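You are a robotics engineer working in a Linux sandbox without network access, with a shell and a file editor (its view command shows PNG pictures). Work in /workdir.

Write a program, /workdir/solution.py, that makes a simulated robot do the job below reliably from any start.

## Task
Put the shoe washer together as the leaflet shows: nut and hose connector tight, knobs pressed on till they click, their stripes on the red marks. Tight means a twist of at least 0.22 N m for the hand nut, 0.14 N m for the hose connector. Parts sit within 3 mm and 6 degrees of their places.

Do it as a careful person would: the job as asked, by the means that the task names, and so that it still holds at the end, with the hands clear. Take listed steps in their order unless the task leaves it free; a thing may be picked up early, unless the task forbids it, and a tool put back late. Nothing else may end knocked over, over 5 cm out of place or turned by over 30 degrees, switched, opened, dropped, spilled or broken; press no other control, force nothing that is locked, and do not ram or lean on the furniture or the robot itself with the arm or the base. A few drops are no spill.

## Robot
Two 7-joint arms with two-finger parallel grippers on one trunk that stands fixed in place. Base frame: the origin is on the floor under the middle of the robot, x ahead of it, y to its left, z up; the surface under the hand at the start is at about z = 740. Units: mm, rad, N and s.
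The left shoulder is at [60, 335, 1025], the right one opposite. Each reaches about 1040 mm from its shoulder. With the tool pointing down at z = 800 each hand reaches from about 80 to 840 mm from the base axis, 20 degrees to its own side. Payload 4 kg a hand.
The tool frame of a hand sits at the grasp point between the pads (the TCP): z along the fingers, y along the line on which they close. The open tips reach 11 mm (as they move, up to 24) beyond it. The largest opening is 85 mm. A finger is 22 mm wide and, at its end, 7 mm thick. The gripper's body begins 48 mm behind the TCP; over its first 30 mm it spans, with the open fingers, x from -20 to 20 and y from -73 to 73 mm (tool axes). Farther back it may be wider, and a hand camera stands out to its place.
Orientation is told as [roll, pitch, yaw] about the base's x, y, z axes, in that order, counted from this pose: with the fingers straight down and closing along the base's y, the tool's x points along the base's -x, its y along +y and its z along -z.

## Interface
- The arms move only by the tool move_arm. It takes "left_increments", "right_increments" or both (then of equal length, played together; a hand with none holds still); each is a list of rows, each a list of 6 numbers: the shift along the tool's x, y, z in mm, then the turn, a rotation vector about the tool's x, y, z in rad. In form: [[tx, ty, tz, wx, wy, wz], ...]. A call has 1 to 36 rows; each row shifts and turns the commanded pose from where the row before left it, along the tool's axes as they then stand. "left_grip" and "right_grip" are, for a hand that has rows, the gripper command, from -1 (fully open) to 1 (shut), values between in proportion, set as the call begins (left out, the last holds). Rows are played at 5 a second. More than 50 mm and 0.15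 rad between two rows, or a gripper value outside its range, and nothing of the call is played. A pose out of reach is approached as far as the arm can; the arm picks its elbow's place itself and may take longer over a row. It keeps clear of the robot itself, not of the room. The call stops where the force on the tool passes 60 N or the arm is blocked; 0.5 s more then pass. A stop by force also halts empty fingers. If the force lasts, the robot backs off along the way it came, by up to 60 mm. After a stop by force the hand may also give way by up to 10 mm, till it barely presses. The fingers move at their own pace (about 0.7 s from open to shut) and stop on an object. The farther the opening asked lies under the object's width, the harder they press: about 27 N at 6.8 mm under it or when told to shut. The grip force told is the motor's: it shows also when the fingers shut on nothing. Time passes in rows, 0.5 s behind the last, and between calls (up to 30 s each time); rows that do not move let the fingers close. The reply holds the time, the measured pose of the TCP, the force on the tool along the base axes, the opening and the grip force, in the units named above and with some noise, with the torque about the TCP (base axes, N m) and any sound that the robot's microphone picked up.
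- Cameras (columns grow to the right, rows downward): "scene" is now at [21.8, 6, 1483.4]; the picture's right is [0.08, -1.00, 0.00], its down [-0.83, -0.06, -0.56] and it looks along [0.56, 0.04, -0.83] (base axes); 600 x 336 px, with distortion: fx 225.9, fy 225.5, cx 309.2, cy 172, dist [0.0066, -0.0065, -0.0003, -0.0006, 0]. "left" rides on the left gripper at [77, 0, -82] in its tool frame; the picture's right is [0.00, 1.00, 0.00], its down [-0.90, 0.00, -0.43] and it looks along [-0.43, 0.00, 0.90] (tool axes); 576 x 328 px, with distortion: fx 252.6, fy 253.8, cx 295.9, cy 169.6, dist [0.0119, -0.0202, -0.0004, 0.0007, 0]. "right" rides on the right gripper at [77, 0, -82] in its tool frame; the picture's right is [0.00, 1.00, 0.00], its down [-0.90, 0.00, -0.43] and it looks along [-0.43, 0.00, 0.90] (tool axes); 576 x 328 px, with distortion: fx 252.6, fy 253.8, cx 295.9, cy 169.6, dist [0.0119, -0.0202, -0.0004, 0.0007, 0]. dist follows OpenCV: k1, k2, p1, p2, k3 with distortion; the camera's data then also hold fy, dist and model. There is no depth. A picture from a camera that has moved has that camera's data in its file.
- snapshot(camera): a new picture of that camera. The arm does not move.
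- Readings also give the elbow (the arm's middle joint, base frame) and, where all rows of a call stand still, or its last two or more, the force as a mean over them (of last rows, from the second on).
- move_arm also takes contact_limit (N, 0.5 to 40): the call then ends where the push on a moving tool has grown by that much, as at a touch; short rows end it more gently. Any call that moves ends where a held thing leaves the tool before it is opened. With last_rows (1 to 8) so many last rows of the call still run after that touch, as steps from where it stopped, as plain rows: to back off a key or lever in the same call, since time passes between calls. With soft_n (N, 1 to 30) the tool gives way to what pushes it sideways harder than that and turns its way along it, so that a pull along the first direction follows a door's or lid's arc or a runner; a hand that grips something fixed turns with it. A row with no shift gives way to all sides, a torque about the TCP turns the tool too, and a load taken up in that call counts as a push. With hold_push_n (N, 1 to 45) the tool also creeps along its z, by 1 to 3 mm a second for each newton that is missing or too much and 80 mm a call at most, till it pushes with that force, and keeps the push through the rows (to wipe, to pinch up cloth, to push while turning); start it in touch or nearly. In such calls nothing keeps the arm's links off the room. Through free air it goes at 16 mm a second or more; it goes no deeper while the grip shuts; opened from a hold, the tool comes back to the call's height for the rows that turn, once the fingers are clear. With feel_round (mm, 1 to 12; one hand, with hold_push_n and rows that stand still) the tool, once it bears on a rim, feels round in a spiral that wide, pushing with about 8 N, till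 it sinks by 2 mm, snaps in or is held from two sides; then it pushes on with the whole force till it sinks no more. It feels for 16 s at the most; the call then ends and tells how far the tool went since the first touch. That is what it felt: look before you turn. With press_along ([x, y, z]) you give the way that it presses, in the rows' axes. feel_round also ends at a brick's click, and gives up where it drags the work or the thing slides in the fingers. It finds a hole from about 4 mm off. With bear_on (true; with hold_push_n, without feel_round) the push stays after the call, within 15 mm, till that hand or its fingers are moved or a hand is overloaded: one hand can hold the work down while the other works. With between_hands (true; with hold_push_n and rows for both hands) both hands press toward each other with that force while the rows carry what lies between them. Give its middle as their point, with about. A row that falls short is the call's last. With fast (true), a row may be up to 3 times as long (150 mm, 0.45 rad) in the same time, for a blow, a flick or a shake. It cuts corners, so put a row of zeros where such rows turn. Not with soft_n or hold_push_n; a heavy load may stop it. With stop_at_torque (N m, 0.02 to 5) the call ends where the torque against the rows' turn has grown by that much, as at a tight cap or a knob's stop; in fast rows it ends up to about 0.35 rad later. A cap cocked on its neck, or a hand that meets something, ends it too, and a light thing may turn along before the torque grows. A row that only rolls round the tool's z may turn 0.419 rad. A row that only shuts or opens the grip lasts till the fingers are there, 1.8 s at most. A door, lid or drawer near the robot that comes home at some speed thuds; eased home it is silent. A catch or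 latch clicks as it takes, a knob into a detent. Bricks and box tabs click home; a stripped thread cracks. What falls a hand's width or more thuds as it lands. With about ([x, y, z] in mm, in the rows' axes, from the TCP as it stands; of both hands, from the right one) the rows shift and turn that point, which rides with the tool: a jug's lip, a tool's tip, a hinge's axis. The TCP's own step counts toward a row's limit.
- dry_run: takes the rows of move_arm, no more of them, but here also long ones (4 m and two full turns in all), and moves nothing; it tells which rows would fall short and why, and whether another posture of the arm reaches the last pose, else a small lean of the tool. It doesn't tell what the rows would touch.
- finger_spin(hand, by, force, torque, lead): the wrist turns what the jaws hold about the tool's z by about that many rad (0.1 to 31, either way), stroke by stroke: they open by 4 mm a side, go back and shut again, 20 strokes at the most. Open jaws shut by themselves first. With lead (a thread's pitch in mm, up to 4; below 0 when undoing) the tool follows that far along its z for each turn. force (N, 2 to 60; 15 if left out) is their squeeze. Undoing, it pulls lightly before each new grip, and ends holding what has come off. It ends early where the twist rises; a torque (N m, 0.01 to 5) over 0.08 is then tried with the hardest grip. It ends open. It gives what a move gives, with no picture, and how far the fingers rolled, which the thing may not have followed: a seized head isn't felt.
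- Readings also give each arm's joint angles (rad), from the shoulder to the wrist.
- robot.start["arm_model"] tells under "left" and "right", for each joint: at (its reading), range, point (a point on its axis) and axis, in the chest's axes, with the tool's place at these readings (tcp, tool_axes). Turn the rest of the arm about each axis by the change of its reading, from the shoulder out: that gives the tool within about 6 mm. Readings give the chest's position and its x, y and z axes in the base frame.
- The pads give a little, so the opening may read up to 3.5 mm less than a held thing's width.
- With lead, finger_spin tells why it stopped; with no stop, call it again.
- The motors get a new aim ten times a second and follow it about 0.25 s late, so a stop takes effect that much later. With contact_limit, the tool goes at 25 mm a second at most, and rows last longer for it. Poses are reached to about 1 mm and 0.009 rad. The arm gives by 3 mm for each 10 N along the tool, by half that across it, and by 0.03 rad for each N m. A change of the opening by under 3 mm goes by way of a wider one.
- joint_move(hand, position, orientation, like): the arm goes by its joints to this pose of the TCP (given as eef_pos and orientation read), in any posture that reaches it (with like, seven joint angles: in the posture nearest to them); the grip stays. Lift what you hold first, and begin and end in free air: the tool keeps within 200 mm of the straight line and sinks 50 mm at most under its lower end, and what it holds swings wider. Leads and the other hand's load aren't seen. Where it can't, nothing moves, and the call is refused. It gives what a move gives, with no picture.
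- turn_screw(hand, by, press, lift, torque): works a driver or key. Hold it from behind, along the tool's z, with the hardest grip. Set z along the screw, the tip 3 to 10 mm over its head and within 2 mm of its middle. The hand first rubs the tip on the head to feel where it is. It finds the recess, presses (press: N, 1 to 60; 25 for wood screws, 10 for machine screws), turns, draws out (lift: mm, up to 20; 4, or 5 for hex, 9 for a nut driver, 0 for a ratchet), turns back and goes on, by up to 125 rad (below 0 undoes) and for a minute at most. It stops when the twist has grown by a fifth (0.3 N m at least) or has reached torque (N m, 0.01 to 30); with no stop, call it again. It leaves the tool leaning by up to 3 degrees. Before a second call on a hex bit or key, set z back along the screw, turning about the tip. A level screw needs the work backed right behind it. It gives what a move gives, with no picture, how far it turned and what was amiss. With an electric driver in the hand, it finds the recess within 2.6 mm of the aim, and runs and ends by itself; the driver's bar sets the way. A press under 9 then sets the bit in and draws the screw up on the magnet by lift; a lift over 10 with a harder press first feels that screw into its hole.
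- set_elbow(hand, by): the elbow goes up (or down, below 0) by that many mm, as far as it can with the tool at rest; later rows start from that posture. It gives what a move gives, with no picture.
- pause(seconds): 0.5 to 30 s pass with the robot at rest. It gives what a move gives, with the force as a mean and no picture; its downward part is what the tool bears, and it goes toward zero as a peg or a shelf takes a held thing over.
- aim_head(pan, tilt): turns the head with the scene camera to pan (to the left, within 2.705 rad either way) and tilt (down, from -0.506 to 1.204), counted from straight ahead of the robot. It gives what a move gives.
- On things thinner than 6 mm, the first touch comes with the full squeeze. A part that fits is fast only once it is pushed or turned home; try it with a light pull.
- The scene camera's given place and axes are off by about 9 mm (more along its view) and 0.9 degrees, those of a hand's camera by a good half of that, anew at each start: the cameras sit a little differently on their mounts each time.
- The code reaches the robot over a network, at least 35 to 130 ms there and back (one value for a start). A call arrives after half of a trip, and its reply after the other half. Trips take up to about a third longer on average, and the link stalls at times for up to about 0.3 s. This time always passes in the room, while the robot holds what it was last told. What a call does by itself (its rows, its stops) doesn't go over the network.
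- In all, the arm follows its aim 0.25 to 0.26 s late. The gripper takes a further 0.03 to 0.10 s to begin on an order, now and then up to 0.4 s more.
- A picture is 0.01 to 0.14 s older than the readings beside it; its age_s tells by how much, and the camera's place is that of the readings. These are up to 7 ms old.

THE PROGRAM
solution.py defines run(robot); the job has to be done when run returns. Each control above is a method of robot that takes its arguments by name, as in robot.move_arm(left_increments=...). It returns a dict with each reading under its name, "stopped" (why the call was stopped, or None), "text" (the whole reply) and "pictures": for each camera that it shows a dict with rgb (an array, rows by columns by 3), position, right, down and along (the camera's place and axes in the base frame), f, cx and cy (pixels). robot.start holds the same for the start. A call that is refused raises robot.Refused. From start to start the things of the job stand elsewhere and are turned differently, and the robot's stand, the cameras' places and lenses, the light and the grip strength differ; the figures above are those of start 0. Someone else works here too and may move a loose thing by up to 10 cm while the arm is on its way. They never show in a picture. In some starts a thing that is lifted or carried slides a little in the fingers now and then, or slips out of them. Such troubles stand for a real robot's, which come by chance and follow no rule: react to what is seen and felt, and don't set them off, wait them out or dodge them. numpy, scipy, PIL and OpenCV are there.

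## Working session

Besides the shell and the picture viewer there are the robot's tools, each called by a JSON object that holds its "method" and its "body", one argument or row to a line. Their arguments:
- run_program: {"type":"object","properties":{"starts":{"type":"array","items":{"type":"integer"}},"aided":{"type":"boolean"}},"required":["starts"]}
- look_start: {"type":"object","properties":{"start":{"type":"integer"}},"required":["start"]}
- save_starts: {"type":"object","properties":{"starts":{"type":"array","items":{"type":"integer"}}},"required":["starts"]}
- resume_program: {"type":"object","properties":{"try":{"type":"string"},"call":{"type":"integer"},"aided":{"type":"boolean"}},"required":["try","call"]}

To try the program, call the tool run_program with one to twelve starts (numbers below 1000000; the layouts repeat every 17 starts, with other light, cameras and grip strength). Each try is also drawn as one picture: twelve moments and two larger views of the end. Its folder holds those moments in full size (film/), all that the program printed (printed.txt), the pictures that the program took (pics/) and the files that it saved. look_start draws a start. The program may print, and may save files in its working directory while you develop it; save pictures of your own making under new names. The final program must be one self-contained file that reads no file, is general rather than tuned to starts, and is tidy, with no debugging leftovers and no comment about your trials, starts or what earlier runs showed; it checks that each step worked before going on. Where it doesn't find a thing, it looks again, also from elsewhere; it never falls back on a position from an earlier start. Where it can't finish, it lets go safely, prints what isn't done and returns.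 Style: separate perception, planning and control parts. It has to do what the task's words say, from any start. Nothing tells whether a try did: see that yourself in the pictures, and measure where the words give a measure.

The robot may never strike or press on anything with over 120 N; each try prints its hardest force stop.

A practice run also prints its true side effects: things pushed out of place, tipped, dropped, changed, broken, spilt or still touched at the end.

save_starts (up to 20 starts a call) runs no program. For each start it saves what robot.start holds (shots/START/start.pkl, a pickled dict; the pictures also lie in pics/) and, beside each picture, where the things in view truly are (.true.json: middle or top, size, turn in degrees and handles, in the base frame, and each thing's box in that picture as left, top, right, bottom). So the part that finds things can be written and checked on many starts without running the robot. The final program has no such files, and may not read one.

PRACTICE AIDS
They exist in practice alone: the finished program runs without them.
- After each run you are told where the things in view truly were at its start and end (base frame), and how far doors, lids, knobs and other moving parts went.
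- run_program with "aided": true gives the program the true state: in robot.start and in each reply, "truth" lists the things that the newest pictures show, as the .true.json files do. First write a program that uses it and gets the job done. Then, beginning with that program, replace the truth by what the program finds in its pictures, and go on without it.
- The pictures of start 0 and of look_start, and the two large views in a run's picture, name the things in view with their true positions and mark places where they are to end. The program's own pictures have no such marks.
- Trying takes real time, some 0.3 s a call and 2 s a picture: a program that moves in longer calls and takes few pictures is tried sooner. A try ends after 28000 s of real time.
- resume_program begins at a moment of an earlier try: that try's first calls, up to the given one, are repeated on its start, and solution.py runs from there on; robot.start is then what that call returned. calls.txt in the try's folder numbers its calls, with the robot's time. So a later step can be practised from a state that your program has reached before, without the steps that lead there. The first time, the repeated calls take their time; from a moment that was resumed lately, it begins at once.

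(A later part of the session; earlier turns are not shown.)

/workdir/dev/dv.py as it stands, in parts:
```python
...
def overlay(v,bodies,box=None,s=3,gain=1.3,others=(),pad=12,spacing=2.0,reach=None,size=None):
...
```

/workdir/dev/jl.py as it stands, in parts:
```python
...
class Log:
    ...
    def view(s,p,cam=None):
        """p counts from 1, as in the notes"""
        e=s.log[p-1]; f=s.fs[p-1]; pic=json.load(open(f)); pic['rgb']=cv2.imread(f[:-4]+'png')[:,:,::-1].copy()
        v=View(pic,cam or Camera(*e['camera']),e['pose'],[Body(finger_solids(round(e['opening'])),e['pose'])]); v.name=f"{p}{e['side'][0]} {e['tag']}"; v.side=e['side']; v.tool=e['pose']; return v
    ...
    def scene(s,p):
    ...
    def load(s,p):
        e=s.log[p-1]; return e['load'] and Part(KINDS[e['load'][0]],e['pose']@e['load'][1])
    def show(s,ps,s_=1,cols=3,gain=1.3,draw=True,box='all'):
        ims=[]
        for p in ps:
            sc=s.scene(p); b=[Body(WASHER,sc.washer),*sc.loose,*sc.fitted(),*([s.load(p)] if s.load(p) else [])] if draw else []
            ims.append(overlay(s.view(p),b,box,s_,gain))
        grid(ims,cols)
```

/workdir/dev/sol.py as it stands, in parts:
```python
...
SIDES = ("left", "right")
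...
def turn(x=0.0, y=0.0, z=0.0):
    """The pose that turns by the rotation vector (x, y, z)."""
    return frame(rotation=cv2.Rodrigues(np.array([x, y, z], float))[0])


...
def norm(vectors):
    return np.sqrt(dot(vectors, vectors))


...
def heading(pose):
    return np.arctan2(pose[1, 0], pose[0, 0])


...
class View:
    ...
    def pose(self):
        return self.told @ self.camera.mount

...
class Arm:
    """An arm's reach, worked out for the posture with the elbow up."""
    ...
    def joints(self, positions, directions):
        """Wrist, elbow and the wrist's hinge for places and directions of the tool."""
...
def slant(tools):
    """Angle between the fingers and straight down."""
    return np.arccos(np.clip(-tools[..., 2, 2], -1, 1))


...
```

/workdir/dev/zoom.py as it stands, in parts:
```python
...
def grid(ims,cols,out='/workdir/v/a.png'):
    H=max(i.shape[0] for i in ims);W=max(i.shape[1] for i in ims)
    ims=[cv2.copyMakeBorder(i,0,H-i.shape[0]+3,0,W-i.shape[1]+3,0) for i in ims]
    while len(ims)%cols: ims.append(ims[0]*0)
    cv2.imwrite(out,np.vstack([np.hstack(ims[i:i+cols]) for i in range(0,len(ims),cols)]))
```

```bash
cd /workdir && grep -v -E "washer  share|dry run|stroke|tighten|again  |lower|laid" runs/018_start103/printed.txt | sed -E 's/ r[0-9]+ c[0-9]+//; s/doubt=\[[^]]*\]//' | awk '/seated hand nut/{f=1} /SKIP/{print; f=0} f' | cut -c1-165 | grep -v -E "grip  blocked=False|held wall" | head -100
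```

```text
t642 p50 seated hand nut  share=0.65 overlap=0.80 views=1.00 error=[-0.51 -0.23 -0.85 2.32]
t652 p52 reassess wall brush @[536.8, 414.6, 749.4] yaw -89.5 lean 0 share=0.83 overlap=0.83 moved=[1.46 0.03]
t664 p54 reassess wall brush @[613.7, -390.8, 754.5] yaw -16.1 lean 90 share=0.81 overlap=0.76 moved=[2.48 0.06]
t678 p56 reassess wall brush @[419.1, -415.6, 750.1] yaw -123.9 lean 0 share=0.84 overlap=0.90 moved=[0.66 0.01]
t691 p56 plan wall brush @[417.6, 526.6, 916.8] yaw -36.7 lean 180 side=left cost=0.30 slant=0.00 opening=45.00 seat=[-91.25 91.25 84.00] way=rail
t691 p57 confirm wall brush @[424.1, 521.5, 740.0] yaw 51.1 lean 0 share=0.87 overlap=0.91 views=1.00 moved=[-0.22 -0.13 -0.00 0.00 -0.00 -2.16]
t731 p59 seated wall brush  share=0.92 overlap=0.85 views=0.88 error=[-0.10 0.52 1.27 -0.40]
t736 p59 plan wall brush @[544.9, 414.6, 926.2] yaw 0.5 lean 180 side=left cost=0.30 slant=0.00 opening=45.00 seat=[-129.05 0.00 84.00] way=rail
t736 p60 confirm wall brush @[536.7, 415.1, 750.1] yaw -89.3 lean 0 share=0.93 overlap=0.64 views=1.00 moved=[-0.55 -0.07 0.64 0.00 0.00 0.18]
t779 p62 seated wall brush  share=0.88 overlap=0.83 views=0.57 error=[-0.34 0.09 0.44 0.39]
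t795 p62 plan wall brush @[425.8, -420.1, 927.2] yaw 56.1 lean 180 side=right cost=0.41 slant=0.00 opening=38.00 seat=[-91.25 -91.25 84.00] way=rail
t795 p63 confirm wall brush @[419.2, -415.5, 749.9] yaw -124.2 lean 0 share=0.89 overlap=0.91 views=1.00 moved=[-0.19 0.08 -0.20 -0.00 -0.00 -0.29]
t838 p65 seated wall brush  share=0.84 overlap=0.82 views=0.89 error=[0.44 -0.72 0.24 -2.20]
t851 p65 plan wall brush @[678.6, 424.8, 918.7] yaw -126.4 lean 166 side=left cost=0.74 slant=14.00 opening=45.00 seat=[91.25 91.25 84.00] way=rail
t851 p66 confirm wall brush @[676.2, 423.0, 740.0] yaw -38.0 lean 0 share=0.91 overlap=0.87 views=1.00 moved=[-0.84 1.26 -0.00 0.00 -0.00 -1.52]
t892 p68 seated wall brush  share=0.87 overlap=0.82 views=0.93 error=[0.12 0.05 0.21 -0.63]
t903 p68 plan wall brush @[486.1, -348.4, 918.7] yaw 11.0 lean 166 side=right cost=0.91 slant=13.82 opening=45.00 seat=[91.25 -91.25 84.00] way=rail
t903 p69 confirm wall brush @[481.4, -349.2, 740.0] yaw -78.4 lean 0 share=0.91 overlap=0.81 views=1.00 moved=[0.99 -0.09 0.01 -0.00 -0.00 0.55]
t919 p69 HEARD  what=thud
t919 p69 STOP @[513.0, -194.7, 1185.3] yaw -12.1 lean 168 text=time: 918.6 left_eef_pos: [380.9, 604.5, 1121.0] left_orientation: [0.0, 0.199, -3.138] left_ft_force:
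Trying again: the wall brush left the fingers.
t919 p69 SEARCH  missing=[wall brush] place=[513.00 -194.70 1185.30]
t930 p72 found wall brush @[503.6, -224.4, 752.3] yaw -80.8 lean 89 m=[0.75 1.90 0.86]
t938 p74 reassess wall brush @[502.9, -225.3, 751.7] yaw -80.9 lean 89 share=0.88 overlap=0.82 moved=[1.33 0.03]
t944 p74 plan wall brush @[586.3, -211.2, 768.2] yaw 9.2 lean 177 side=right cost=1.24 slant=3.21 opening=44.00 seat=[179.69 -209.79 17.12] way=rest
t944 p75 confirm wall brush @[503.6, -225.9, 753.8] yaw -80.8 lean 89 share=0.69 overlap=0.83 views=1.00 moved=[0.79 -2.06 0.73 -0.41 -0.10 1.36]
t976 p78 reassess wall brush @[626.6, -188.3, 753.5] yaw 144.3 lean 89 share=0.86 overlap=0.81 moved=[3.90 0.03]
t982 p78 plan wall brush @[523.6, -332.2, 768.9] yaw -127.0 lean 137 side=right cost=2.70 slant=42.97 opening=45.00 seat=[91.25 -91.25 84.00] way=rail
t982 p79 confirm wall brush @[626.5, -188.3, 754.7] yaw 144.1 lean 90 share=0.98 overlap=0.91 views=1.00 moved=[0.16 -1.17 0.13 -0.84 0.17 2.03]
t992 p79 grip  blocked=True opening=44.90 width=23.00 F=[-0.40 -0.40 1.00] M=[-0.05 0.03 -0.02] off=[-8.02 -0.12 -9.02 0.16 0.19 -0.02]
t1009 p81 reassess wall brush @[625.9, -189.4, 756.6] yaw 143.6 lean 91 share=0.89 overlap=0.86 moved=[2.31 0.03]
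Trying again: the fingers missed the wall brush.
t1015 p81 plan wall brush @[520.7, -332.4, 764.9] yaw -126.5 lean 135 side=right cost=3.18 slant=45.25 opening=45.00 seat=[91.25 -91.25 84.00] way=rail
t1015 p82 confirm wall brush @[626.0, -188.4, 755.1] yaw 144.1 lean 90 share=0.97 overlap=0.92 views=1.00 moved=[0.48 1.56 -0.82 1.37 -0.46 0.74]
t1021 p82 grip  blocked=True opening=44.90 width=23.00 F=[0.70 -0.80 0.10] M=[-0.12 0.09 0.00] off=[-8.86 -0.71 -7.64 -0.06 0.26 0.02]
t1039 p84 reassess wall brush @[626.4, -188.7, 756.8] yaw 144.1 lean 90 share=0.85 overlap=0.88 moved=[1.71 0.02]
Trying again: the fingers missed the wall brush.
t1044 p84 plan wall brush @[522.6, -332.4, 768.5] yaw -126.5 lean 136 side=right cost=2.68 slant=44.12 opening=45.00 seat=[91.25 -91.25 84.00] way=rail
t1044 p85 confirm wall brush @[625.8, -188.2, 755.0] yaw 144.1 lean 90 share=0.95 overlap=0.90 views=1.00 moved=[0.70 1.80 -0.01 0.30 -0.01 2.29]
t1050 p85 grip  blocked=True opening=44.90 width=23.00 F=[0.00 -0.90 0.80] M=[-0.01 0.01 0.02] off=[-7.98 -0.25 -9.00 0.09 0.35 -0.11]
t1069 p87 reassess wall brush @[624.7, -186.8, 753.8] yaw 144.3 lean 90 share=0.84 overlap=0.80 moved=[2.11 0.16]
Trying again: the fingers missed the wall brush.
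t1075 p87 plan wall brush @[638.7, -309.6, 769.4] yaw -106.1 lean 174 side=right cost=1.42 slant=5.97 opening=44.00 seat=[238.74 -290.74 18.13] way=rest
t1075 p88 confirm wall brush @[611.5, -390.1, 750.2] yaw -16.8 lean 89 share=0.75 overlap=0.80 views=1.00 moved=[-1.83 4.47 0.03 0.98 0.60 -10.35]
t1112 p91 reassess wall brush @[689.4, -267.5, 754.7] yaw 163.9 lean 90 share=0.85 overlap=0.81 moved=[3.78 0.19]
t1124 p91 plan wall brush @[641.2, -438.2, 766.0] yaw -110.9 lean 136 side=right cost=3.50 slant=44.45 opening=45.00 seat=[91.25 -91.25 84.00] way=rail
t1124 p92 confirm wall brush @[688.6, -266.6, 755.7] yaw 163.8 lean 90 share=0.91 overlap=0.90 views=1.00 moved=[1.06 -0.98 -0.66 0.24 0.14 3.00]
t1168 p94 seated wall brush  share=0.92 overlap=0.81 views=0.91 error=[-0.55 0.72 0.20 -1.36]
t1180 p94 plan wall brush @[557.9, -274.2, 770.2] yaw 50.7 lean 159 side=right cost=2.74 slant=21.08 opening=44.00 seat=[264.10 -304.86 19.66] way=rest
t1180 p95 confirm wall brush @[627.5, -189.0, 754.3] yaw 143.8 lean 89 share=0.78 overlap=0.96 views=0.45 moved=[-3.58 0.11 0.12 0.77 0.35 -15.01]
Trying again: the wall brush left the fingers.
t1191 p95 SEARCH  missing=[wall brush] place=[563.10 -285.00 841.30]
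t1192 p95 STOP @[563.1, -285.2, 841.1] yaw 53.9 lean 176 text=time: 1192.2 left_eef_pos: [380.8, 604.5, 1121.0] left_orientation: [0.0, 0.199, -3.138] left_ft_force:
t1202 p98 found wall brush @[623.1, -192.1, 757.1] yaw 145.5 lean 90 m=[0.84 2.44 0.79]
t1210 p100 reassess wall brush @[623.1, -191.8, 757.0] yaw 145.9 lean 91 share=0.90 overlap=0.84 moved=[0.34 0.02]
t1226 p100 plan wall brush @[523.1, -338.4, 767.0] yaw -121.2 lean 135 side=right cost=3.16 slant=44.76 opening=45.00 seat=[129.05 0.00 84.00] way=rail
t1226 p101 confirm wall brush @[624.1, -191.9, 755.2] yaw 145.4 lean 90 share=0.92 overlap=0.93 views=1.00 moved=[-0.79 1.77 -0.48 1.04 0.47 -2.34]
t1232 p101 grip  blocked=True opening=45.10 width=23.00 F=[-0.30 -0.20 0.20] M=[0.02 -0.02 0.01] off=[-6.06 -1.02 -7.95 0.10 -0.07 0.09]
t1250 p103 reassess wall brush @[624.2, -191.0, 755.8] yaw 146.0 lean 89 share=0.90 overlap=0.87 moved=[1.03 0.01]
Trying again: the fingers missed the wall brush.
t1255 p103 plan wall brush @[525.1, -337.8, 768.2] yaw -123.6 lean 137 side=right cost=2.50 slant=43.10 opening=45.00 seat=[129.05 0.00 84.00] way=rail
t1255 p104 confirm wall brush @[624.1, -190.8, 754.6] yaw 145.5 lean 90 share=0.99 overlap=0.91 views=1.00 moved=[0.21 1.16 -0.17 -0.66 0.49 -0.00]
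t1264 p104 grip  blocked=True opening=45.10 width=23.00 F=[0.80 -0.20 -0.20] M=[-0.02 0.01 0.01] off=[-7.01 0.47 -7.68 -0.01 0.16 -0.05]
t1282 p106 reassess wall brush @[624.5, -191.7, 757.1] yaw 145.7 lean 90 share=0.87 overlap=0.88 moved=[2.61 0.02]
Trying again: the fingers missed the wall brush.
t1287 p106 plan wall brush @[524.9, -338.2, 768.0] yaw -125.1 lean 136 side=right cost=2.57 slant=43.58 opening=45.00 seat=[129.05 0.00 84.00] way=rail
t1287 p107 confirm wall brush @[624.2, -190.9, 755.3] yaw 145.5 lean 90 share=0.94 overlap=0.91 views=1.00 moved=[0.64 1.74 -0.49 -0.25 0.22 1.92]
t1296 p107 grip  blocked=True opening=45.10 width=23.00 F=[1.20 0.20 0.50] M=[-0.03 0.06 0.00] off=[-7.07 1.06 -6.85 0.17 0.39 0.03]
t1315 p109 reassess wall brush @[623.1, -189.9, 755.2] yaw 145.8 lean 89 share=0.80 overlap=0.82 moved=[1.50 0.15]
Trying again: the fingers missed the wall brush.
t1322 p109 plan wall brush @[521.7, -335.2, 768.8] yaw -115.3 lean 136 side=right cost=3.53 slant=44.30 opening=45.00 seat=[129.05 0.00 84.00] way=rail
t1322 p110 confirm wall brush @[624.2, -190.6, 755.7] yaw 145.4 lean 90 share=0.81 overlap=0.89 views=1.00 moved=[-1.38 -0.28 -0.03 -0.52 0.34 -6.49]
t1328 p110 grip  blocked=True opening=45.10 width=23.00 F=[0.10 0.00 0.30] M=[0.00 0.01 0.01] off=[-8.42 0.02 -10.54 0.15 -0.04 -0.02]
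t1348 p112 reassess wall brush @[623.5, -189.5, 756.5] yaw 145.6 lean 90 share=0.85 overlap=0.81 moved=[1.52 0.12]
Trying again: the fingers missed the wall brush.
t1348 p112 SKIP STEP  
t1809 p141 seated hand nut  share=0.73 overlap=0.58 views=3.00 error=[-0.43 -0.45 -0.66 3.90]
t1809 p141 seated wall brush  share=0.68 overlap=0.88 views=2.01 error=[-0.03 -0.06 0.27 0.78]
t1809 p141 seated wall brush  share=0.81 overlap=0.84 views=2.89 error=[-0.79 -0.50 0.53 -0.36]
t1809 p141 seated wall brush  share=0.68 overlap=0.88 views=2.73 error=[1.35 1.00 -0.53 3.45]
t1809 p141 seated wall brush  share=0.83 overlap=0.83 views=2.52 error=[-0.65 -0.34 -0.29 -0.62]
t1809 p141 seated wall brush  share=0.75 overlap=0.86 views=2.73 error=[0.24 -0.36 0.95 0.02]
t1809 p141 seated wall brush  share=0.55 overlap=0.57 views=2.40 error=[0.25 0.16 -0.46 -1.20]
t1809 p141 seated lint filter  share=0.78 overlap=0.89 views=2.84 error=[0.28 -1.07 0.96 -0.55]
t1809 p141 seated lint filter  share=0.77 overlap=0.91 views=2.58 error=[0.68 -0.79 -0.03 -1.49]
t1809 p141 seated knob  share=0.89 overlap=0.91 views=2.33 error=[-0.26 -0.40 0.36 0.61]
t1809 p141 seated knob  share=0.92 overlap=0.87 views=2.94 error=[-0.16 -0.05 -0.02 -1.65]
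t1809 p141 seated soap cup  share=0.97 overlap=0.69 views=3.00 error=[0.87 0.44 -0.45 0.44]
t1809 p141 seated hose connector  share=0.97 overlap=0.74 views=3.00 error=[-0.36 -0.05 -0.06 -0.64]
The shoe washer is together.
```

```bash
cd /workdir && grep -v -E "washer  share|stroke|tighten|again  |lower|laid" runs/018_start113/printed.txt | sed -E 's/ r[0-9]+ c[0-9]+//; s/doubt=\[[^]]*\]//' | grep -B3 -A1 "Trying again: stopped" | cut -c1-190 | head -60; grep -A4 "plan soap" runs/018_start113/printed.txt | grep grip | cut -c1-200
```

```text
t954 p73 plan wall brush @[456.9, 657.9, 776.9] yaw 91.8 lean 142 side=left cost=3.04 slant=38.15 opening=38.00 seat=[-61.30 -257.19 0.01] way=rest
t954 p74 confirm wall brush @[418.1, 829.3, 754.8] yaw 13.0 lean 90 share=0.89 overlap=0.87 views=1.00 moved=[0.06 0.10 -0.25 0.21 -0.46 -0.06]
t957 p74 STOP @[477.1, 666.2, 846.6] yaw 93.8 lean 143 text=time: 957.0 left_eef_pos: [477.1, 666.2, 846.6] left_orientation: [-0.321, 0.576, -1.505] left_ft_force: [-0.5, -0.9, -0.7] left_w
Trying again: stopped in row 4 (left hand): the arm was blocked (forearm on something outside); the commanded pose is now the measured one.
t960 p74 plan wall brush @[457.1, 658.0, 775.4] yaw 91.8 lean 141 side=left cost=3.16 slant=38.63 opening=38.00 seat=[-61.30 -257.19 0.01] way=rest
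t960 p75 confirm wall brush @[418.1, 829.1, 754.2] yaw 13.9 lean 90 share=0.89 overlap=0.89 views=1.00 moved=[-0.56 -0.21 0.14 -0.10 0.27 -0.04]
t962 p75 STOP @[477.3, 663.4, 839.4] yaw 93.2 lean 143 text=time: 962.5 left_eef_pos: [477.3, 663.4, 839.4] left_orientation: [-0.321, 0.567, -1.515] left_ft_force: [0.7, -0.1, 0.3] left_wri
Trying again: stopped in row 4 (left hand): the arm was blocked (forearm on something outside); the commanded pose is now the measured one.
t965 p75 plan wall brush @[457.1, 657.9, 775.7] yaw 91.8 lean 142 side=left cost=3.11 slant=38.38 opening=38.00 seat=[-61.30 -257.19 0.01] way=rest
t965 p76 confirm wall brush @[418.2, 829.4, 753.7] yaw 13.8 lean 90 share=0.92 overlap=0.89 views=1.00 moved=[-0.48 -0.25 -0.23 -0.04 -0.04 -0.09]
t968 p76 STOP @[477.4, 665.6, 838.2] yaw 93.6 lean 143 text=time: 968.1 left_eef_pos: [477.4, 665.6, 838.2] left_orientation: [-0.323, 0.573, -1.508] left_ft_force: [0.3, 0.6, 0.2] left_wris
Trying again: stopped in row 5 (left hand): the arm was blocked (forearm on something outside); the commanded pose is now the measured one.
t971 p76 plan wall brush @[457.0, 658.1, 775.1] yaw 91.6 lean 142 side=left cost=3.21 slant=38.43 opening=38.00 seat=[-61.30 -257.19 0.01] way=rest
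t971 p77 confirm wall brush @[418.1, 829.3, 754.4] yaw 14.0 lean 90 share=0.92 overlap=0.90 views=1.00 moved=[0.71 0.34 0.06 0.03 0.07 0.11]
t974 p77 STOP @[475.2, 664.7, 835.2] yaw 93.3 lean 143 text=time: 973.6 left_eef_pos: [475.2, 664.7, 835.2] left_orientation: [-0.327, 0.571, -1.513] left_ft_force: [0.5, 0.5, -0.9] left_wri
Trying again: stopped in row 4 (left hand): the arm was blocked (forearm on something outside); the commanded pose is now the measured one.
t976 p77 plan wall brush @[457.0, 658.1, 776.1] yaw 91.8 lean 142 side=left cost=3.06 slant=38.34 opening=38.00 seat=[-61.30 -257.19 0.01] way=rest
t976 p78 confirm wall brush @[418.2, 829.3, 753.6] yaw 14.4 lean 90 share=0.92 overlap=0.88 views=1.00 moved=[-0.76 -0.36 0.01 -0.10 0.12 -0.13]
t979 p78 STOP @[474.8, 664.7, 831.3] yaw 93.4 lean 143 text=time: 979.1 left_eef_pos: [474.8, 664.7, 831.3] left_orientation: [-0.321, 0.567, -1.512] left_ft_force: [-0.4, 0.8, -0.2] left_wr
Trying again: stopped in row 5 (left hand): the arm was blocked (forearm on something outside); the commanded pose is now the measured one.
t982 p78 plan wall brush @[456.9, 658.1, 775.7] yaw 91.6 lean 142 side=left cost=3.12 slant=38.25 opening=38.00 seat=[-61.30 -257.19 0.01] way=rest
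t982 p79 confirm wall brush @[418.1, 829.3, 754.1] yaw 12.9 lean 90 share=0.93 overlap=0.89 views=1.00 moved=[0.47 0.23 -0.05 0.19 -0.44 -0.04]
t986 p79 STOP @[472.4, 664.8, 830.6] yaw 93.5 lean 142 text=time: 985.5 left_eef_pos: [472.4, 664.8, 830.6] left_orientation: [-0.323, 0.581, -1.51] left_ft_force: [1.4, -0.4, -0.6] left_wri
Trying again: stopped in row 4 (left hand): the arm was blocked (forearm on something outside); the commanded pose is now the measured one.
t988 p79 plan wall brush @[457.8, 658.2, 777.1] yaw 91.6 lean 141 side=left cost=3.27 slant=38.71 opening=38.00 seat=[-61.30 -257.19 0.01] way=rest
t988 p80 confirm wall brush @[418.2, 829.4, 753.8] yaw 14.3 lean 90 share=0.94 overlap=0.90 views=1.00 moved=[-0.29 -0.14 -0.02 -0.16 0.42 0.13]
t997 p80 STOP @[464.3, 662.8, 804.0] yaw 92.7 lean 142 text=time: 996.9 left_eef_pos: [464.3, 662.8, 804.0] left_orientation: [-0.34, 0.571, -1.524] left_ft_force: [-0.3, 0.6, 0.3] left_wris
Trying again: stopped in row 2 (left hand): the arm was blocked (forearm on something outside); the commanded pose is now the measured one.
t1000 p80 plan wall brush @[456.9, 658.2, 775.8] yaw 91.7 lean 142 side=left cost=3.10 slant=38.25 opening=38.00 seat=[-61.30 -257.19 0.01] way=rest
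t1000 p81 confirm wall brush @[418.1, 829.2, 754.8] yaw 13.5 lean 90 share=0.87 overlap=0.88 views=1.00 moved=[0.88 0.40 0.20 0.14 -0.25 0.01]
t1007 p81 STOP @[462.9, 659.5, 785.8] yaw 93.0 lean 143 text=time: 1007.3 left_eef_pos: [462.9, 659.5, 785.8] left_orientation: [-0.325, 0.574, -1.518] left_ft_force: [-0.4, 0.7, 0.0] left_w
Trying again: stopped in row 5 (left hand): the arm was blocked (forearm on something outside); the commanded pose is now the measured one.
t1013 p81 plan wall brush @[457.0, 657.9, 775.9] yaw 91.7 lean 141 side=left cost=3.09 slant=38.50 opening=38.00 seat=[-61.30 -257.19 0.01] way=rest
t1307 r2235 c737 p100 grip  blocked=False opening=41.80 width=36 F=[0.03 -0.06 0.14] M=[-0.01 -0.03 0.00] off=[0.09 0.69 1.00 -0.05 -0.11 0.05]
t1329 r2259 c754 p103 grip  blocked=False opening=41.90 width=36 F=[-0.21 -0.06 0.13] M=[0.01 -0.02 0.00] off=[0.04 0.38 -0.49 -0.02 0.18 0.29]
t1351 r2283 c770 p106 grip  blocked=False opening=41.80 width=36 F=[0.17 0.06 0.16] M=[0.00 0.02 0.03] off=[-0.75 0.63 0.38 -0.08 -0.07 -0.24]
t1386 r2316 c789 p109 grip  blocked=False opening=41.60 width=36 F=[-0.10 0.16 -0.10] M=[0.02 0.03 -0.01] off=[-0.95 -0.61 -0.71 0.01 0.16 0.00]
t1419 r2349 c807 p112 grip  blocked=False opening=41.90 width=36 F=[0.08 -0.04 0.15] M=[0.01 0.01 0.01] off=[-0.04 -0.32 -0.64 0.11 -0.18 0.21]
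```

```bash
cd /workdir/dev && export OMP_NUM_THREADS=1 OPENBLAS_NUM_THREADS=1 && python3 -c "
from jl import *
L=Log(18,113); L.show([72,73,74,81,82,100],1,3); print(L.log[73]['joints'], L.log[73]['pose'][:3,3], L.scene(74).table.pose[:3,3])
"; sed -E 's/ r[0-9]+ c[0-9]+//; s/doubt=\[[^]]*\]//' ../runs/018_start113/printed.txt | awk '/^t1013 /{f=1} /^t1100 /{f=0} f' | cut -c1-200 | head -14; grep -n -E "^ *5[0-9][0-9]" ../runs/018_start113/calls.txt | sed -n '1,3p' | cut -c1-300
```

```text
[ 0.29  1.44  1.68  1.42 -0.88  1.37 -0.58] [482.6 663.3 863.4] [691.25 309.55 740.01]
t1013 p81 plan wall brush @[457.0, 657.9, 775.9] yaw 91.7 lean 141 side=left cost=3.09 slant=38.50 opening=38.00 seat=[-61.30 -257.19 0.01] way=rest
t1013 p82 confirm wall brush @[418.1, 829.2, 754.5] yaw 12.5 lean 90 share=0.95 overlap=0.91 views=1.00 moved=[-0.21 -0.12 -0.07 0.09 -0.31 -0.06]
t1020 p82 grip  blocked=False opening=16.40 width=16.00 F=[0.01 0.11 -0.03] M=[0.03 -0.01 -0.01] off=[5.59 2.73 -6.37 -0.82 -0.57 -1.25]
t1042 p83 held wall brush  slip=[1.63 -0.11 0.31 0.49 1.63 -0.69] slant=55.12 drop=0.00 w=16.40 q=[1.71 0.70 0.73 1.78 0.89 0.56 1.23]
t1049 p83 lower  to=-10 at=-0.34 touched=True F=[-0.40 0.00 0.10] M=[0.00 0.01 0.00] off=[0.23 -0.34 -0.34 -0.29 0.03 -0.02]
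t1062 p83 plan wall brush @[495.0, -95.5, 919.2] yaw -90.0 lean 153 side=left cost=1.60 slant=27.00 opening=45.00 seat=[129.05 0.00 84.00] way=rail
t1062 p84 confirm wall brush @[499.9, -95.2, 740.0] yaw 178.0 lean 0 share=0.69 overlap=0.90 views=1.00 moved=[-4.94 0.32 -0.02 0.00 -0.00 -1.97]
t1070 p84 grip  blocked=False opening=22.80 width=23.00 F=[-0.16 0.44 -0.11] M=[-0.02 0.00 0.02] off=[0.30 0.47 0.21 -0.01 0.27 0.01]
t1081 p85 held wall brush  slip=[-0.00 -0.00 0.00 -0.00 -0.00 0.00] slant=27.10 drop=0.00 w=22.80 q=[0.59 0.52 0.54 0.93 -0.18 1.28 -0.17]
t1081 p85 washer  share=0.91 moved=[0.35 0.36 0.14] 
t1084 p85 lower  to=134.20 at=134.09 touched=False F=[0.10 0.10 -0.81] M=[-0.02 0.01 -0.02] off=[-0.72 -7.66 134.09 -0.07 -0.10 -12.13]
t1087 p85 laid  out=2.00 push=[0.56 -1.10 -0.04] F=[-1.03 -0.72 -0.14] M=[-0.09 0.20 -0.01]
t1088 p85 lower  to=123.20 at=121.59 touched=False F=[-0.88 -0.09 -0.80] M=[-0.01 0.14 -0.01] off=[-0.77 0.98 121.59 -0.06 -0.00 -0.04]
t1090 p85 lower  to=99.20 at=99.79 touched=False F=[-1.51 -0.10 -0.32] M=[-0.01 0.20 0.00] off=[0.13 0.91 99.79 -0.17 -0.00 -0.04]
500:500 940.3 s snapshot
501:501 942.3 s dry_run
502:502 950.1 s move_arm
```

View /workdir/v/a.png

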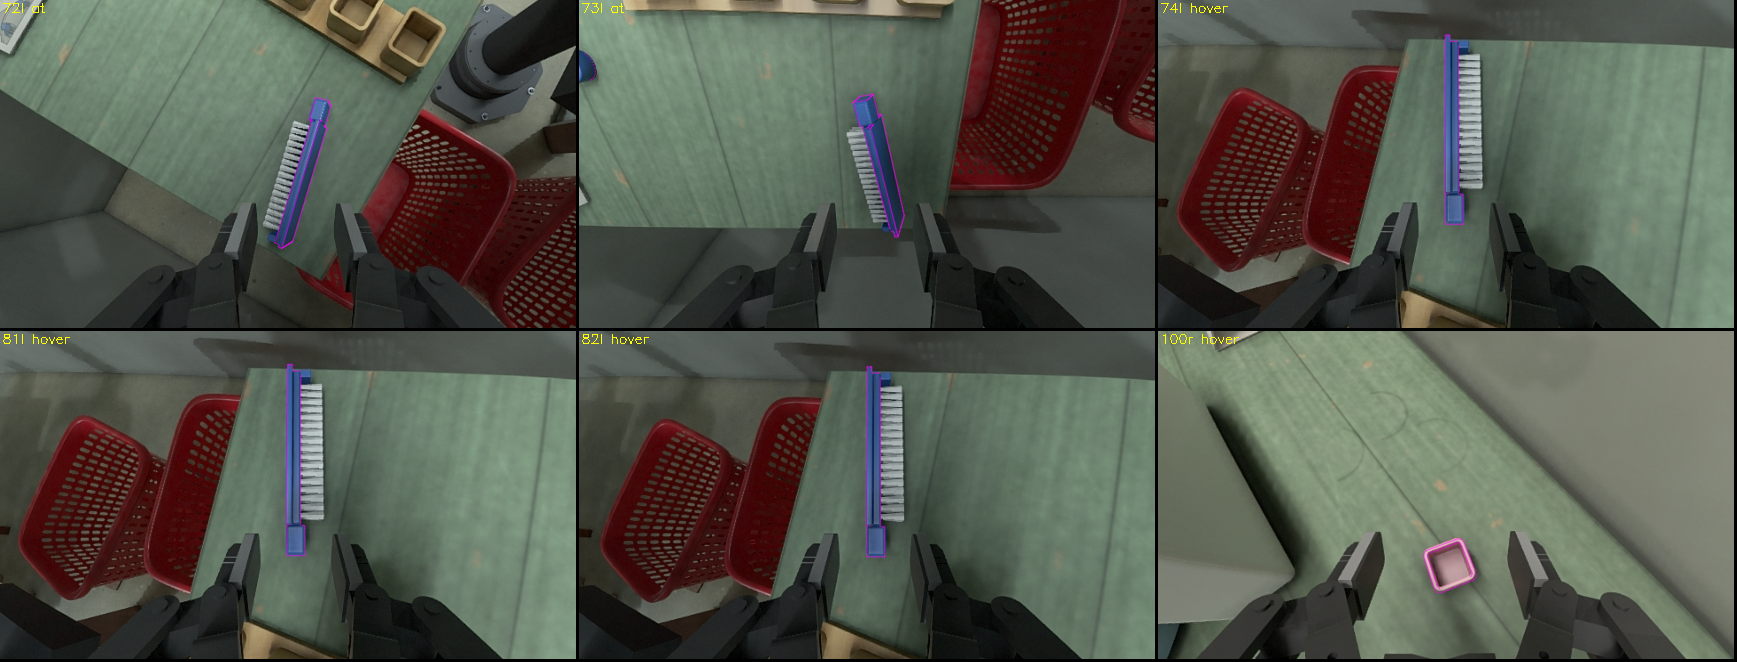

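View /workdir/runs/018_start113/film.png

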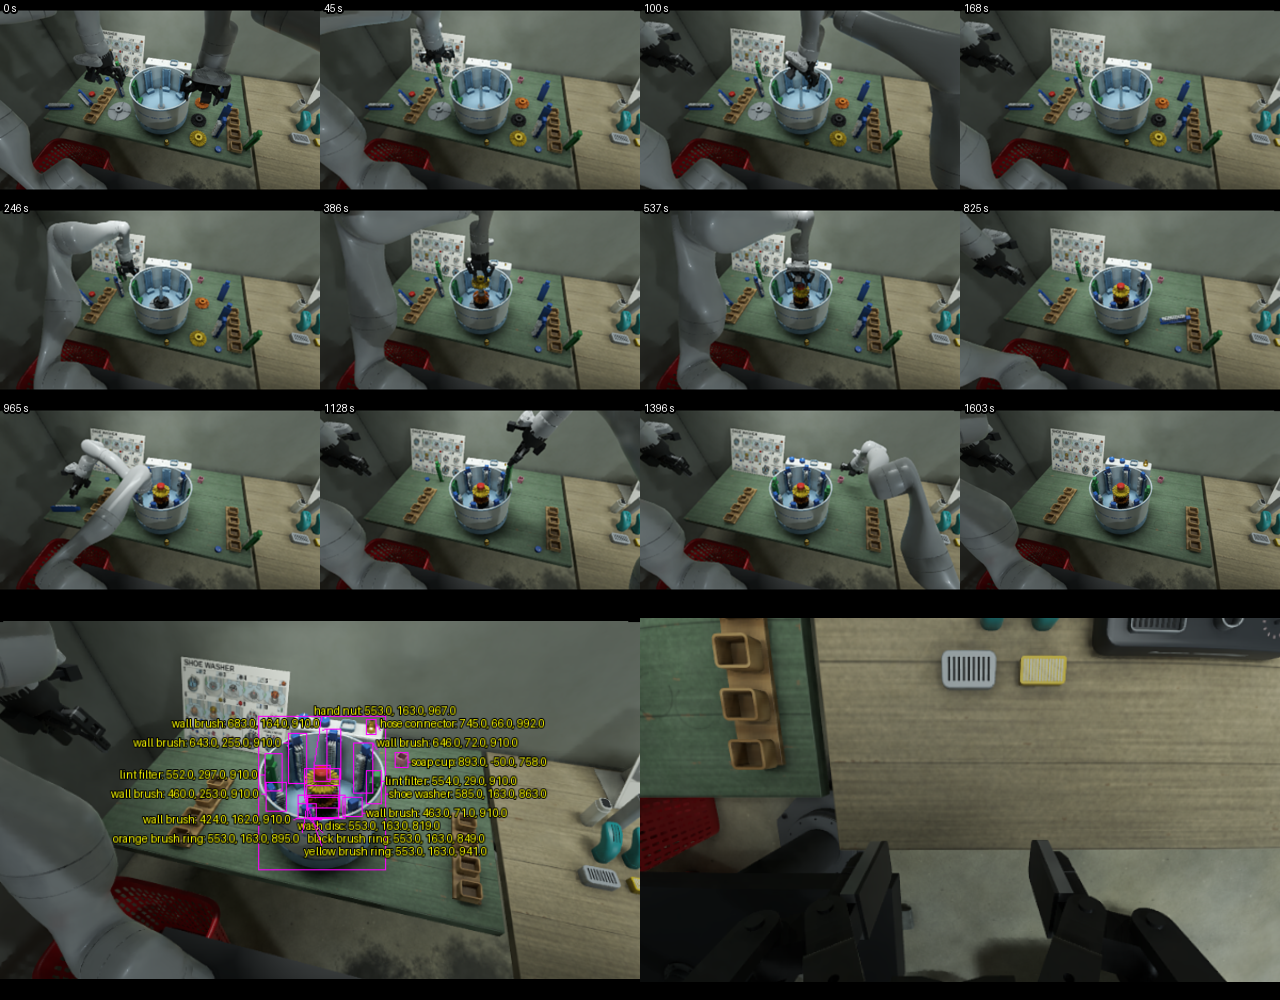

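```bash
cd /workdir/dev && export OMP_NUM_THREADS=1 OPENBLAS_NUM_THREADS=1 && cat > el.py <<'E'
from jl import *
st=pickle.load(open('/workdir/shots/0/start.pkl','rb')); arms={s:Arm(s,st) for s in SIDES}
def elbow(side,q):
    m=st['arm_model'][side]; p=np.array(m['point'][3],float)
    for j in (2,1,0):
        R=turn(*np.array(m['axis'][j])*(q[j]-m['at'][j]))[:3,:3]; p=np.array(m['point'][j])+R@(p-np.array(m['point'][j]))
    return p+st['chest position']
if __name__=='__main__':
    print(elbow('left',st['left_joint angles']),st['left_elbow'], st['arm_model']['left']['range'], arms['left'].upper, arms['left'].fore, arms['left'].hand)
    rows=[]
    for d in sorted(glob.glob('/workdir/runs/01[68]_start*')):
        try: log=pickle.load(open(d+'/log.pkl','rb'))
        except Exception: continue
        for p,e in enumerate(log,1):
            a=arms[e['side']]; w,m,_=a.joints(e['pose'][:3,3],e['pose'][:3,2]); r=elbow(e['side'],e['joints'])
            rows.append((m[2]-r[2],r[2],norm(m-r),d[-12:],p,e['tag'],e['side'],e['joints'],e['pose'][:3,3],np.degrees(slant(e['pose'])),r))
    sag=np.array([r[0] for r in rows]); print(len(rows),np.percentile(sag,[50,75,90,95,99,100]))
    print('z',np.percentile([r[1] for r in rows],[0,1,5,10,25,50]))
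    for r in sorted(rows,key=lambda r:r[1])[:45]: print(f'sag {r[0]:.0f} z {r[1]:.0f} off {r[2]:.0f}',*r[3:8],np.round(r[8]),f'{r[9]:.0f}',np.round(r[10]))
E
python3 el.py
```

```text
[ 166.9   343.47 1431.8 ] [166.3, 342.1, 1432.7] [[-3.05433, 3.05433], [-2.19911, 2.19911], [-3.05433, 3.05433], [0.03491, 2.53073], [-3.05433, 3.05433], [-2.04204, 2.04204], [-3.05433, 3.05433]] 420.84270220594294 314.37507852881726 309.500032310176
1791 [  5.36  21.14  63.74 104.5  181.1  235.36]
z [1068.52 1179.38 1249.55 1277.73 1330.08 1376.24]
sag 231 z 1069 off 327 018_start113 75 hover left [ 0.29  1.45  1.68  1.41 -0.88  1.37 -0.6 ] [483. 663. 861.] 39 [ 465.  224. 1069.]
sag 230 z 1073 off 327 018_start113 74 hover left [ 0.29  1.44  1.68  1.42 -0.88  1.37 -0.58] [483. 663. 863.] 38 [ 465.  224. 1073.]
sag 225 z 1074 off 322 018_start113 76 hover left [ 0.28  1.44  1.67  1.4  -0.86  1.37 -0.6 ] [483. 665. 862.] 39 [ 465.  227. 1074.]
sag 223 z 1076 off 321 018_start113 77 hover left [ 0.28  1.43  1.66  1.41 -0.86  1.36 -0.6 ] [482. 664. 861.] 38 [ 465.  227. 1076.]
sag 221 z 1079 off 321 018_start113 78 hover left [ 0.28  1.43  1.65  1.41 -0.85  1.35 -0.6 ] [482. 664. 862.] 38 [ 464.  225. 1079.]
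sag 218 z 1081 off 317 018_start113 79 hover left [ 0.28  1.42  1.64  1.4  -0.84  1.36 -0.61] [483. 664. 861.] 38 [ 465.  228. 1081.]
sag 201 z 1098 off 305 018_start113 80 hover left [ 0.28  1.38  1.58  1.4  -0.78  1.31 -0.66] [484. 665. 863.] 39 [ 462.  226. 1098.]
sag 188 z 1112 off 295 018_start113 82 hover left [ 0.28  1.35  1.53  1.41 -0.73  1.27 -0.68] [482. 664. 862.] 39 [ 459.  227. 1112.]
sag 183 z 1118 off 291 018_start113 81 hover left [ 0.27  1.33  1.51  1.41 -0.72  1.26 -0.69] [482. 665. 862.] 38 [ 458.  230. 1118.]
sag 20 z 1143 off 72 018_start102 44 hover right [ 0.41  1.28  0.8   0.6  -1.48  1.42 -1.3 ] [757.  29. 860.] 41 [ 433. -174. 1143.]
sag 88 z 1159 off 179 /016_start29 65 hover right [-0.79  1.26 -1.07  1.06  0.27  1.29  1.58] [ 644. -368.  860.] 43 [ 334. -620. 1159.]
sag 11 z 1163 off 61 018_start113 106 hover right [ 0.3   1.23  0.59  0.69 -1.36  0.97 -1.84] [885. -59. 871.] 46 [ 442. -217. 1163.]
sag 13 z 1165 off 66 018_start113 112 hover right [ 0.33  1.22  0.61  0.72 -1.38  0.95 -1.84] [886. -59. 869.] 46 [ 438. -210. 1165.]
sag 14 z 1166 off 67 018_start113 109 hover right [ 0.32  1.22  0.62  0.72 -1.4   0.97 -1.82] [883. -59. 871.] 46 [ 438. -211. 1166.]
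sag 0 z 1171 off 32 018_start113 100 hover right [ 0.23  1.21  0.33  0.67 -1.13  0.9   1.28] [883. -59. 869.] 46 [ 446. -247. 1171.]
sag 1 z 1172 off 34 018_start113 103 hover right [ 0.24  1.21  0.35  0.67 -1.13  0.9   1.27] [885. -60. 871.] 46 [ 445. -244. 1172.]
sag 15 z 1179 off 49 /016_start31 72 hover left [-0.74  1.19  0.49  0.65 -0.79  1.88 -0.6 ] [514. 683. 859.] 34 [ 346.  597. 1179.]
sag 235 z 1179 off 389 /016_start20 45 hover right [-0.72  1.21 -1.73  2.    1.18  1.55  1.28] [ 424. -294.  871.] 0 [ 345. -599. 1179.]
sag 66 z 1179 off 150 018_start104 24 hover right [ 0.61  1.21 -1.07  0.9   0.5   1.51  1.74] [304. 205. 868.] 27 [ 386. -113. 1179.]
sag 70 z 1182 off 153 /016_start27 76 hover left [ 1.05  1.2  -1.11  0.87  1.21  1.36 -1.06] [ 235. -363.  861.] 14 [ 262.   -5. 1182.]
sag 43 z 1183 off 110 /016_start24 76 hover left [ 0.01  1.2  -0.86  0.78  0.32  1.38  1.56] [642.  37. 858.] 27 [ 450.  335. 1183.]
sag 93 z 1184 off 194 /016_start31 81 hover right [-0.65  1.2  -1.09  1.19  0.52  0.82  1.39] [ 748. -301.  860.] 37 [ 365. -573. 1184.]
sag 99 z 1195 off 188 /016_start21 67 held left [-0.8   1.17 -1.25  1.    0.26  1.45  1.51] [634. 345. 976.] 46 [ 322.  612. 1195.]
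sag 26 z 1195 off 97 /016_start23 84 held right [ 0.03  1.15  0.66  1.01 -1.21  1.64 -2.02] [ 676. -275.  838.] 41 [ 445. -327. 1195.]
sag 2 z 1196 off 27 /016_start20 42 hover left [ 0.07  1.16 -0.2   0.72 -0.41  0.89  1.1 ] [836.  86. 858.] 37 [ 444.  310. 1196.]
sag 48 z 1196 off 125 018_start113 93 hover left [ 0.07  1.14  0.92  0.93 -0.54  1.   -0.68] [743. 623. 856.] 27 [ 444.  312. 1196.]
sag 188 z 1196 off 314 /016_start25 74 at left [-1.76  1.17 -1.64  1.49  0.84  1.09 -0.34] [465. 725. 986.] 38 [ -22.  705. 1196.]
sag 3 z 1197 off 12 /016_start24 64 hover right [-0.91  1.15  0.12  0.82 -0.49  1.87 -0.66] [ 443. -659.  856.] 45 [ 293. -636. 1197.]
sag 66 z 1204 off 159 018_start104 27 hover right [ 0.62  1.15 -1.01  1.03  0.43  1.39  1.65] [266. 210. 870.] 27 [ 375. -115. 1204.]
sag 12 z 1205 off 68 018_start113 105 at right [ 0.31  1.12  0.56  0.82 -1.15  0.96  0.27] [ 858. -113.  874.] 38 [ 425. -221. 1205.]
sag 11 z 1210 off 65 018_start113 102 at right [ 0.31  1.11  0.53  0.85 -1.12  0.93  0.27] [ 857. -111.  874.] 38 [ 422. -221. 1210.]
sag 8 z 1210 off 47 /016_start29 75 hover right [-0.34  1.11  0.4   0.81 -0.87  1.62 -0.81] [ 671. -458.  861.] 34 [ 415. -460. 1210.]
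sag -7 z 1212 off 13 018_start104 78 hover right [ 0.43  1.11 -0.07  0.56  0.07  1.48 -0.04] [680. -34. 871.] 1 [ 405. -179. 1212.]
sag 95 z 1212 off 196 018_start111 33 hover right [-0.39  1.12 -1.2   1.13  1.01  1.46  0.96] [ 658. -294.  872.] 0 [ 406. -481. 1212.]
sag 14 z 1212 off 69 /016_start24 83 hover right [ 0.48  1.1   0.65  0.74 -0.57  1.43 -2.2 ] [ 707. -143.  855.] 0 [ 398. -164. 1212.]
sag 8 z 1212 off 37 /016_start22 63 hover left [-1.07  1.1   0.28  0.95 -0.7   1.83 -0.94] [382. 722. 861.] 46 [ 236.  663. 1212.]
sag 24 z 1213 off 83 /016_start21 71 hover left [-0.07  1.12 -0.63  0.81  0.59  1.78  0.8 ] [597. 293. 864.] 25 [ 436.  361. 1213.]
sag 49 z 1214 off 123 018_start113 63 hover left [-0.51  1.09  0.93  0.93 -0.68  1.48 -0.6 ] [455. 805. 854.] 8 [ 384.  521. 1214.]
sag 39 z 1217 off 113 018_start113 71 held left [-0.45  1.09  0.8   0.99 -0.48  1.5   2.41] [443. 747. 833.] 17 [ 395.  498. 1217.]
sag 8 z 1218 off 51 /016_start21 81 held right [-0.06  1.09  0.43  0.83 -0.7   1.18 -0.31] [ 780. -401.  832.] 17 [ 433. -358. 1218.]
sag 12 z 1219 off 78 /016_start23 91 hover left [ 1.23  1.08  0.53  1.07 -0.1   0.34 -0.94] [ 592. -320.  862.] 46 [ 191.  -20. 1219.]
sag 91 z 1219 off 197 /016_start29 33 hover right [ 0.64  1.08  1.24  1.21 -0.99  1.47 -0.76] [ 647. -249.  871.] 0 [ 366. -115. 1219.]
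sag -1 z 1221 off 9 018_start102 36 hover left [ 0.21  1.09 -0.04  0.76 -0.42  1.09  1.21] [758.  45. 859.] 27 [ 425.  257. 1221.]
sag -3 z 1222 off 18 018_start113 64 held left [ 0.89  1.08  0.18  0.79 -0.04  1.22  0.53] [ 552. -156.  826.] 8 [ 297.   43. 1222.]
sag 192 z 1223 off 344 /016_start20 65 at right [-1.5   1.1  -1.66  1.85  0.59  0.72  0.36] [ 542. -421. 1023.] 52 [  73. -701. 1223.]
```

```bash
cd /workdir/dev && export OMP_NUM_THREADS=1 OPENBLAS_NUM_THREADS=1 && python3 -c "
from jl import *
L=Log(18,103); ims=[]
for p in [79,80,81,82,104,106]:
    sc=L.scene(p); ims.append(overlay(L.view(p),[*sc.loose,*sc.furniture[3:]],'all',1,1.3))
grid(ims,3)
sc=L.scene(79); print([ (b.pose[:3,3].round(), np.degrees(heading(b.pose)).round()) for b in sc.furniture]); print([(p.kind.name,p.pose[:3,3].round()) for p in sc.loose]); print(L.log[78]['joints'])
"
```

```text
[(array([592., 147., 740.]), np.float64(-0.0)), (array([728., 395., 745.]), np.float64(1.0)), (array([728., 395., 740.]), np.float64(1.0)), (array([432., 415., 740.]), np.float64(0.0)), (array([442.,  23., 740.]), np.float64(-17.0))]
[('wall brush', array([ 614., -391.,  754.])), ('lint filter', array([622., 351., 740.])), ('lint filter', array([ 775., -264.,  740.])), ('soap cup', array([ 702., -188.,  740.])), ('hose connector', array([ 405., -353.,  740.])), ('knob', array([538., 337., 740.])), ('knob', array([ 543., -190.,  740.])), ('wall brush', array([ 627., -188.,  754.]))]
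[-0.11  0.67  0.52  2.05 -1.36  1.11 -0.61]
```

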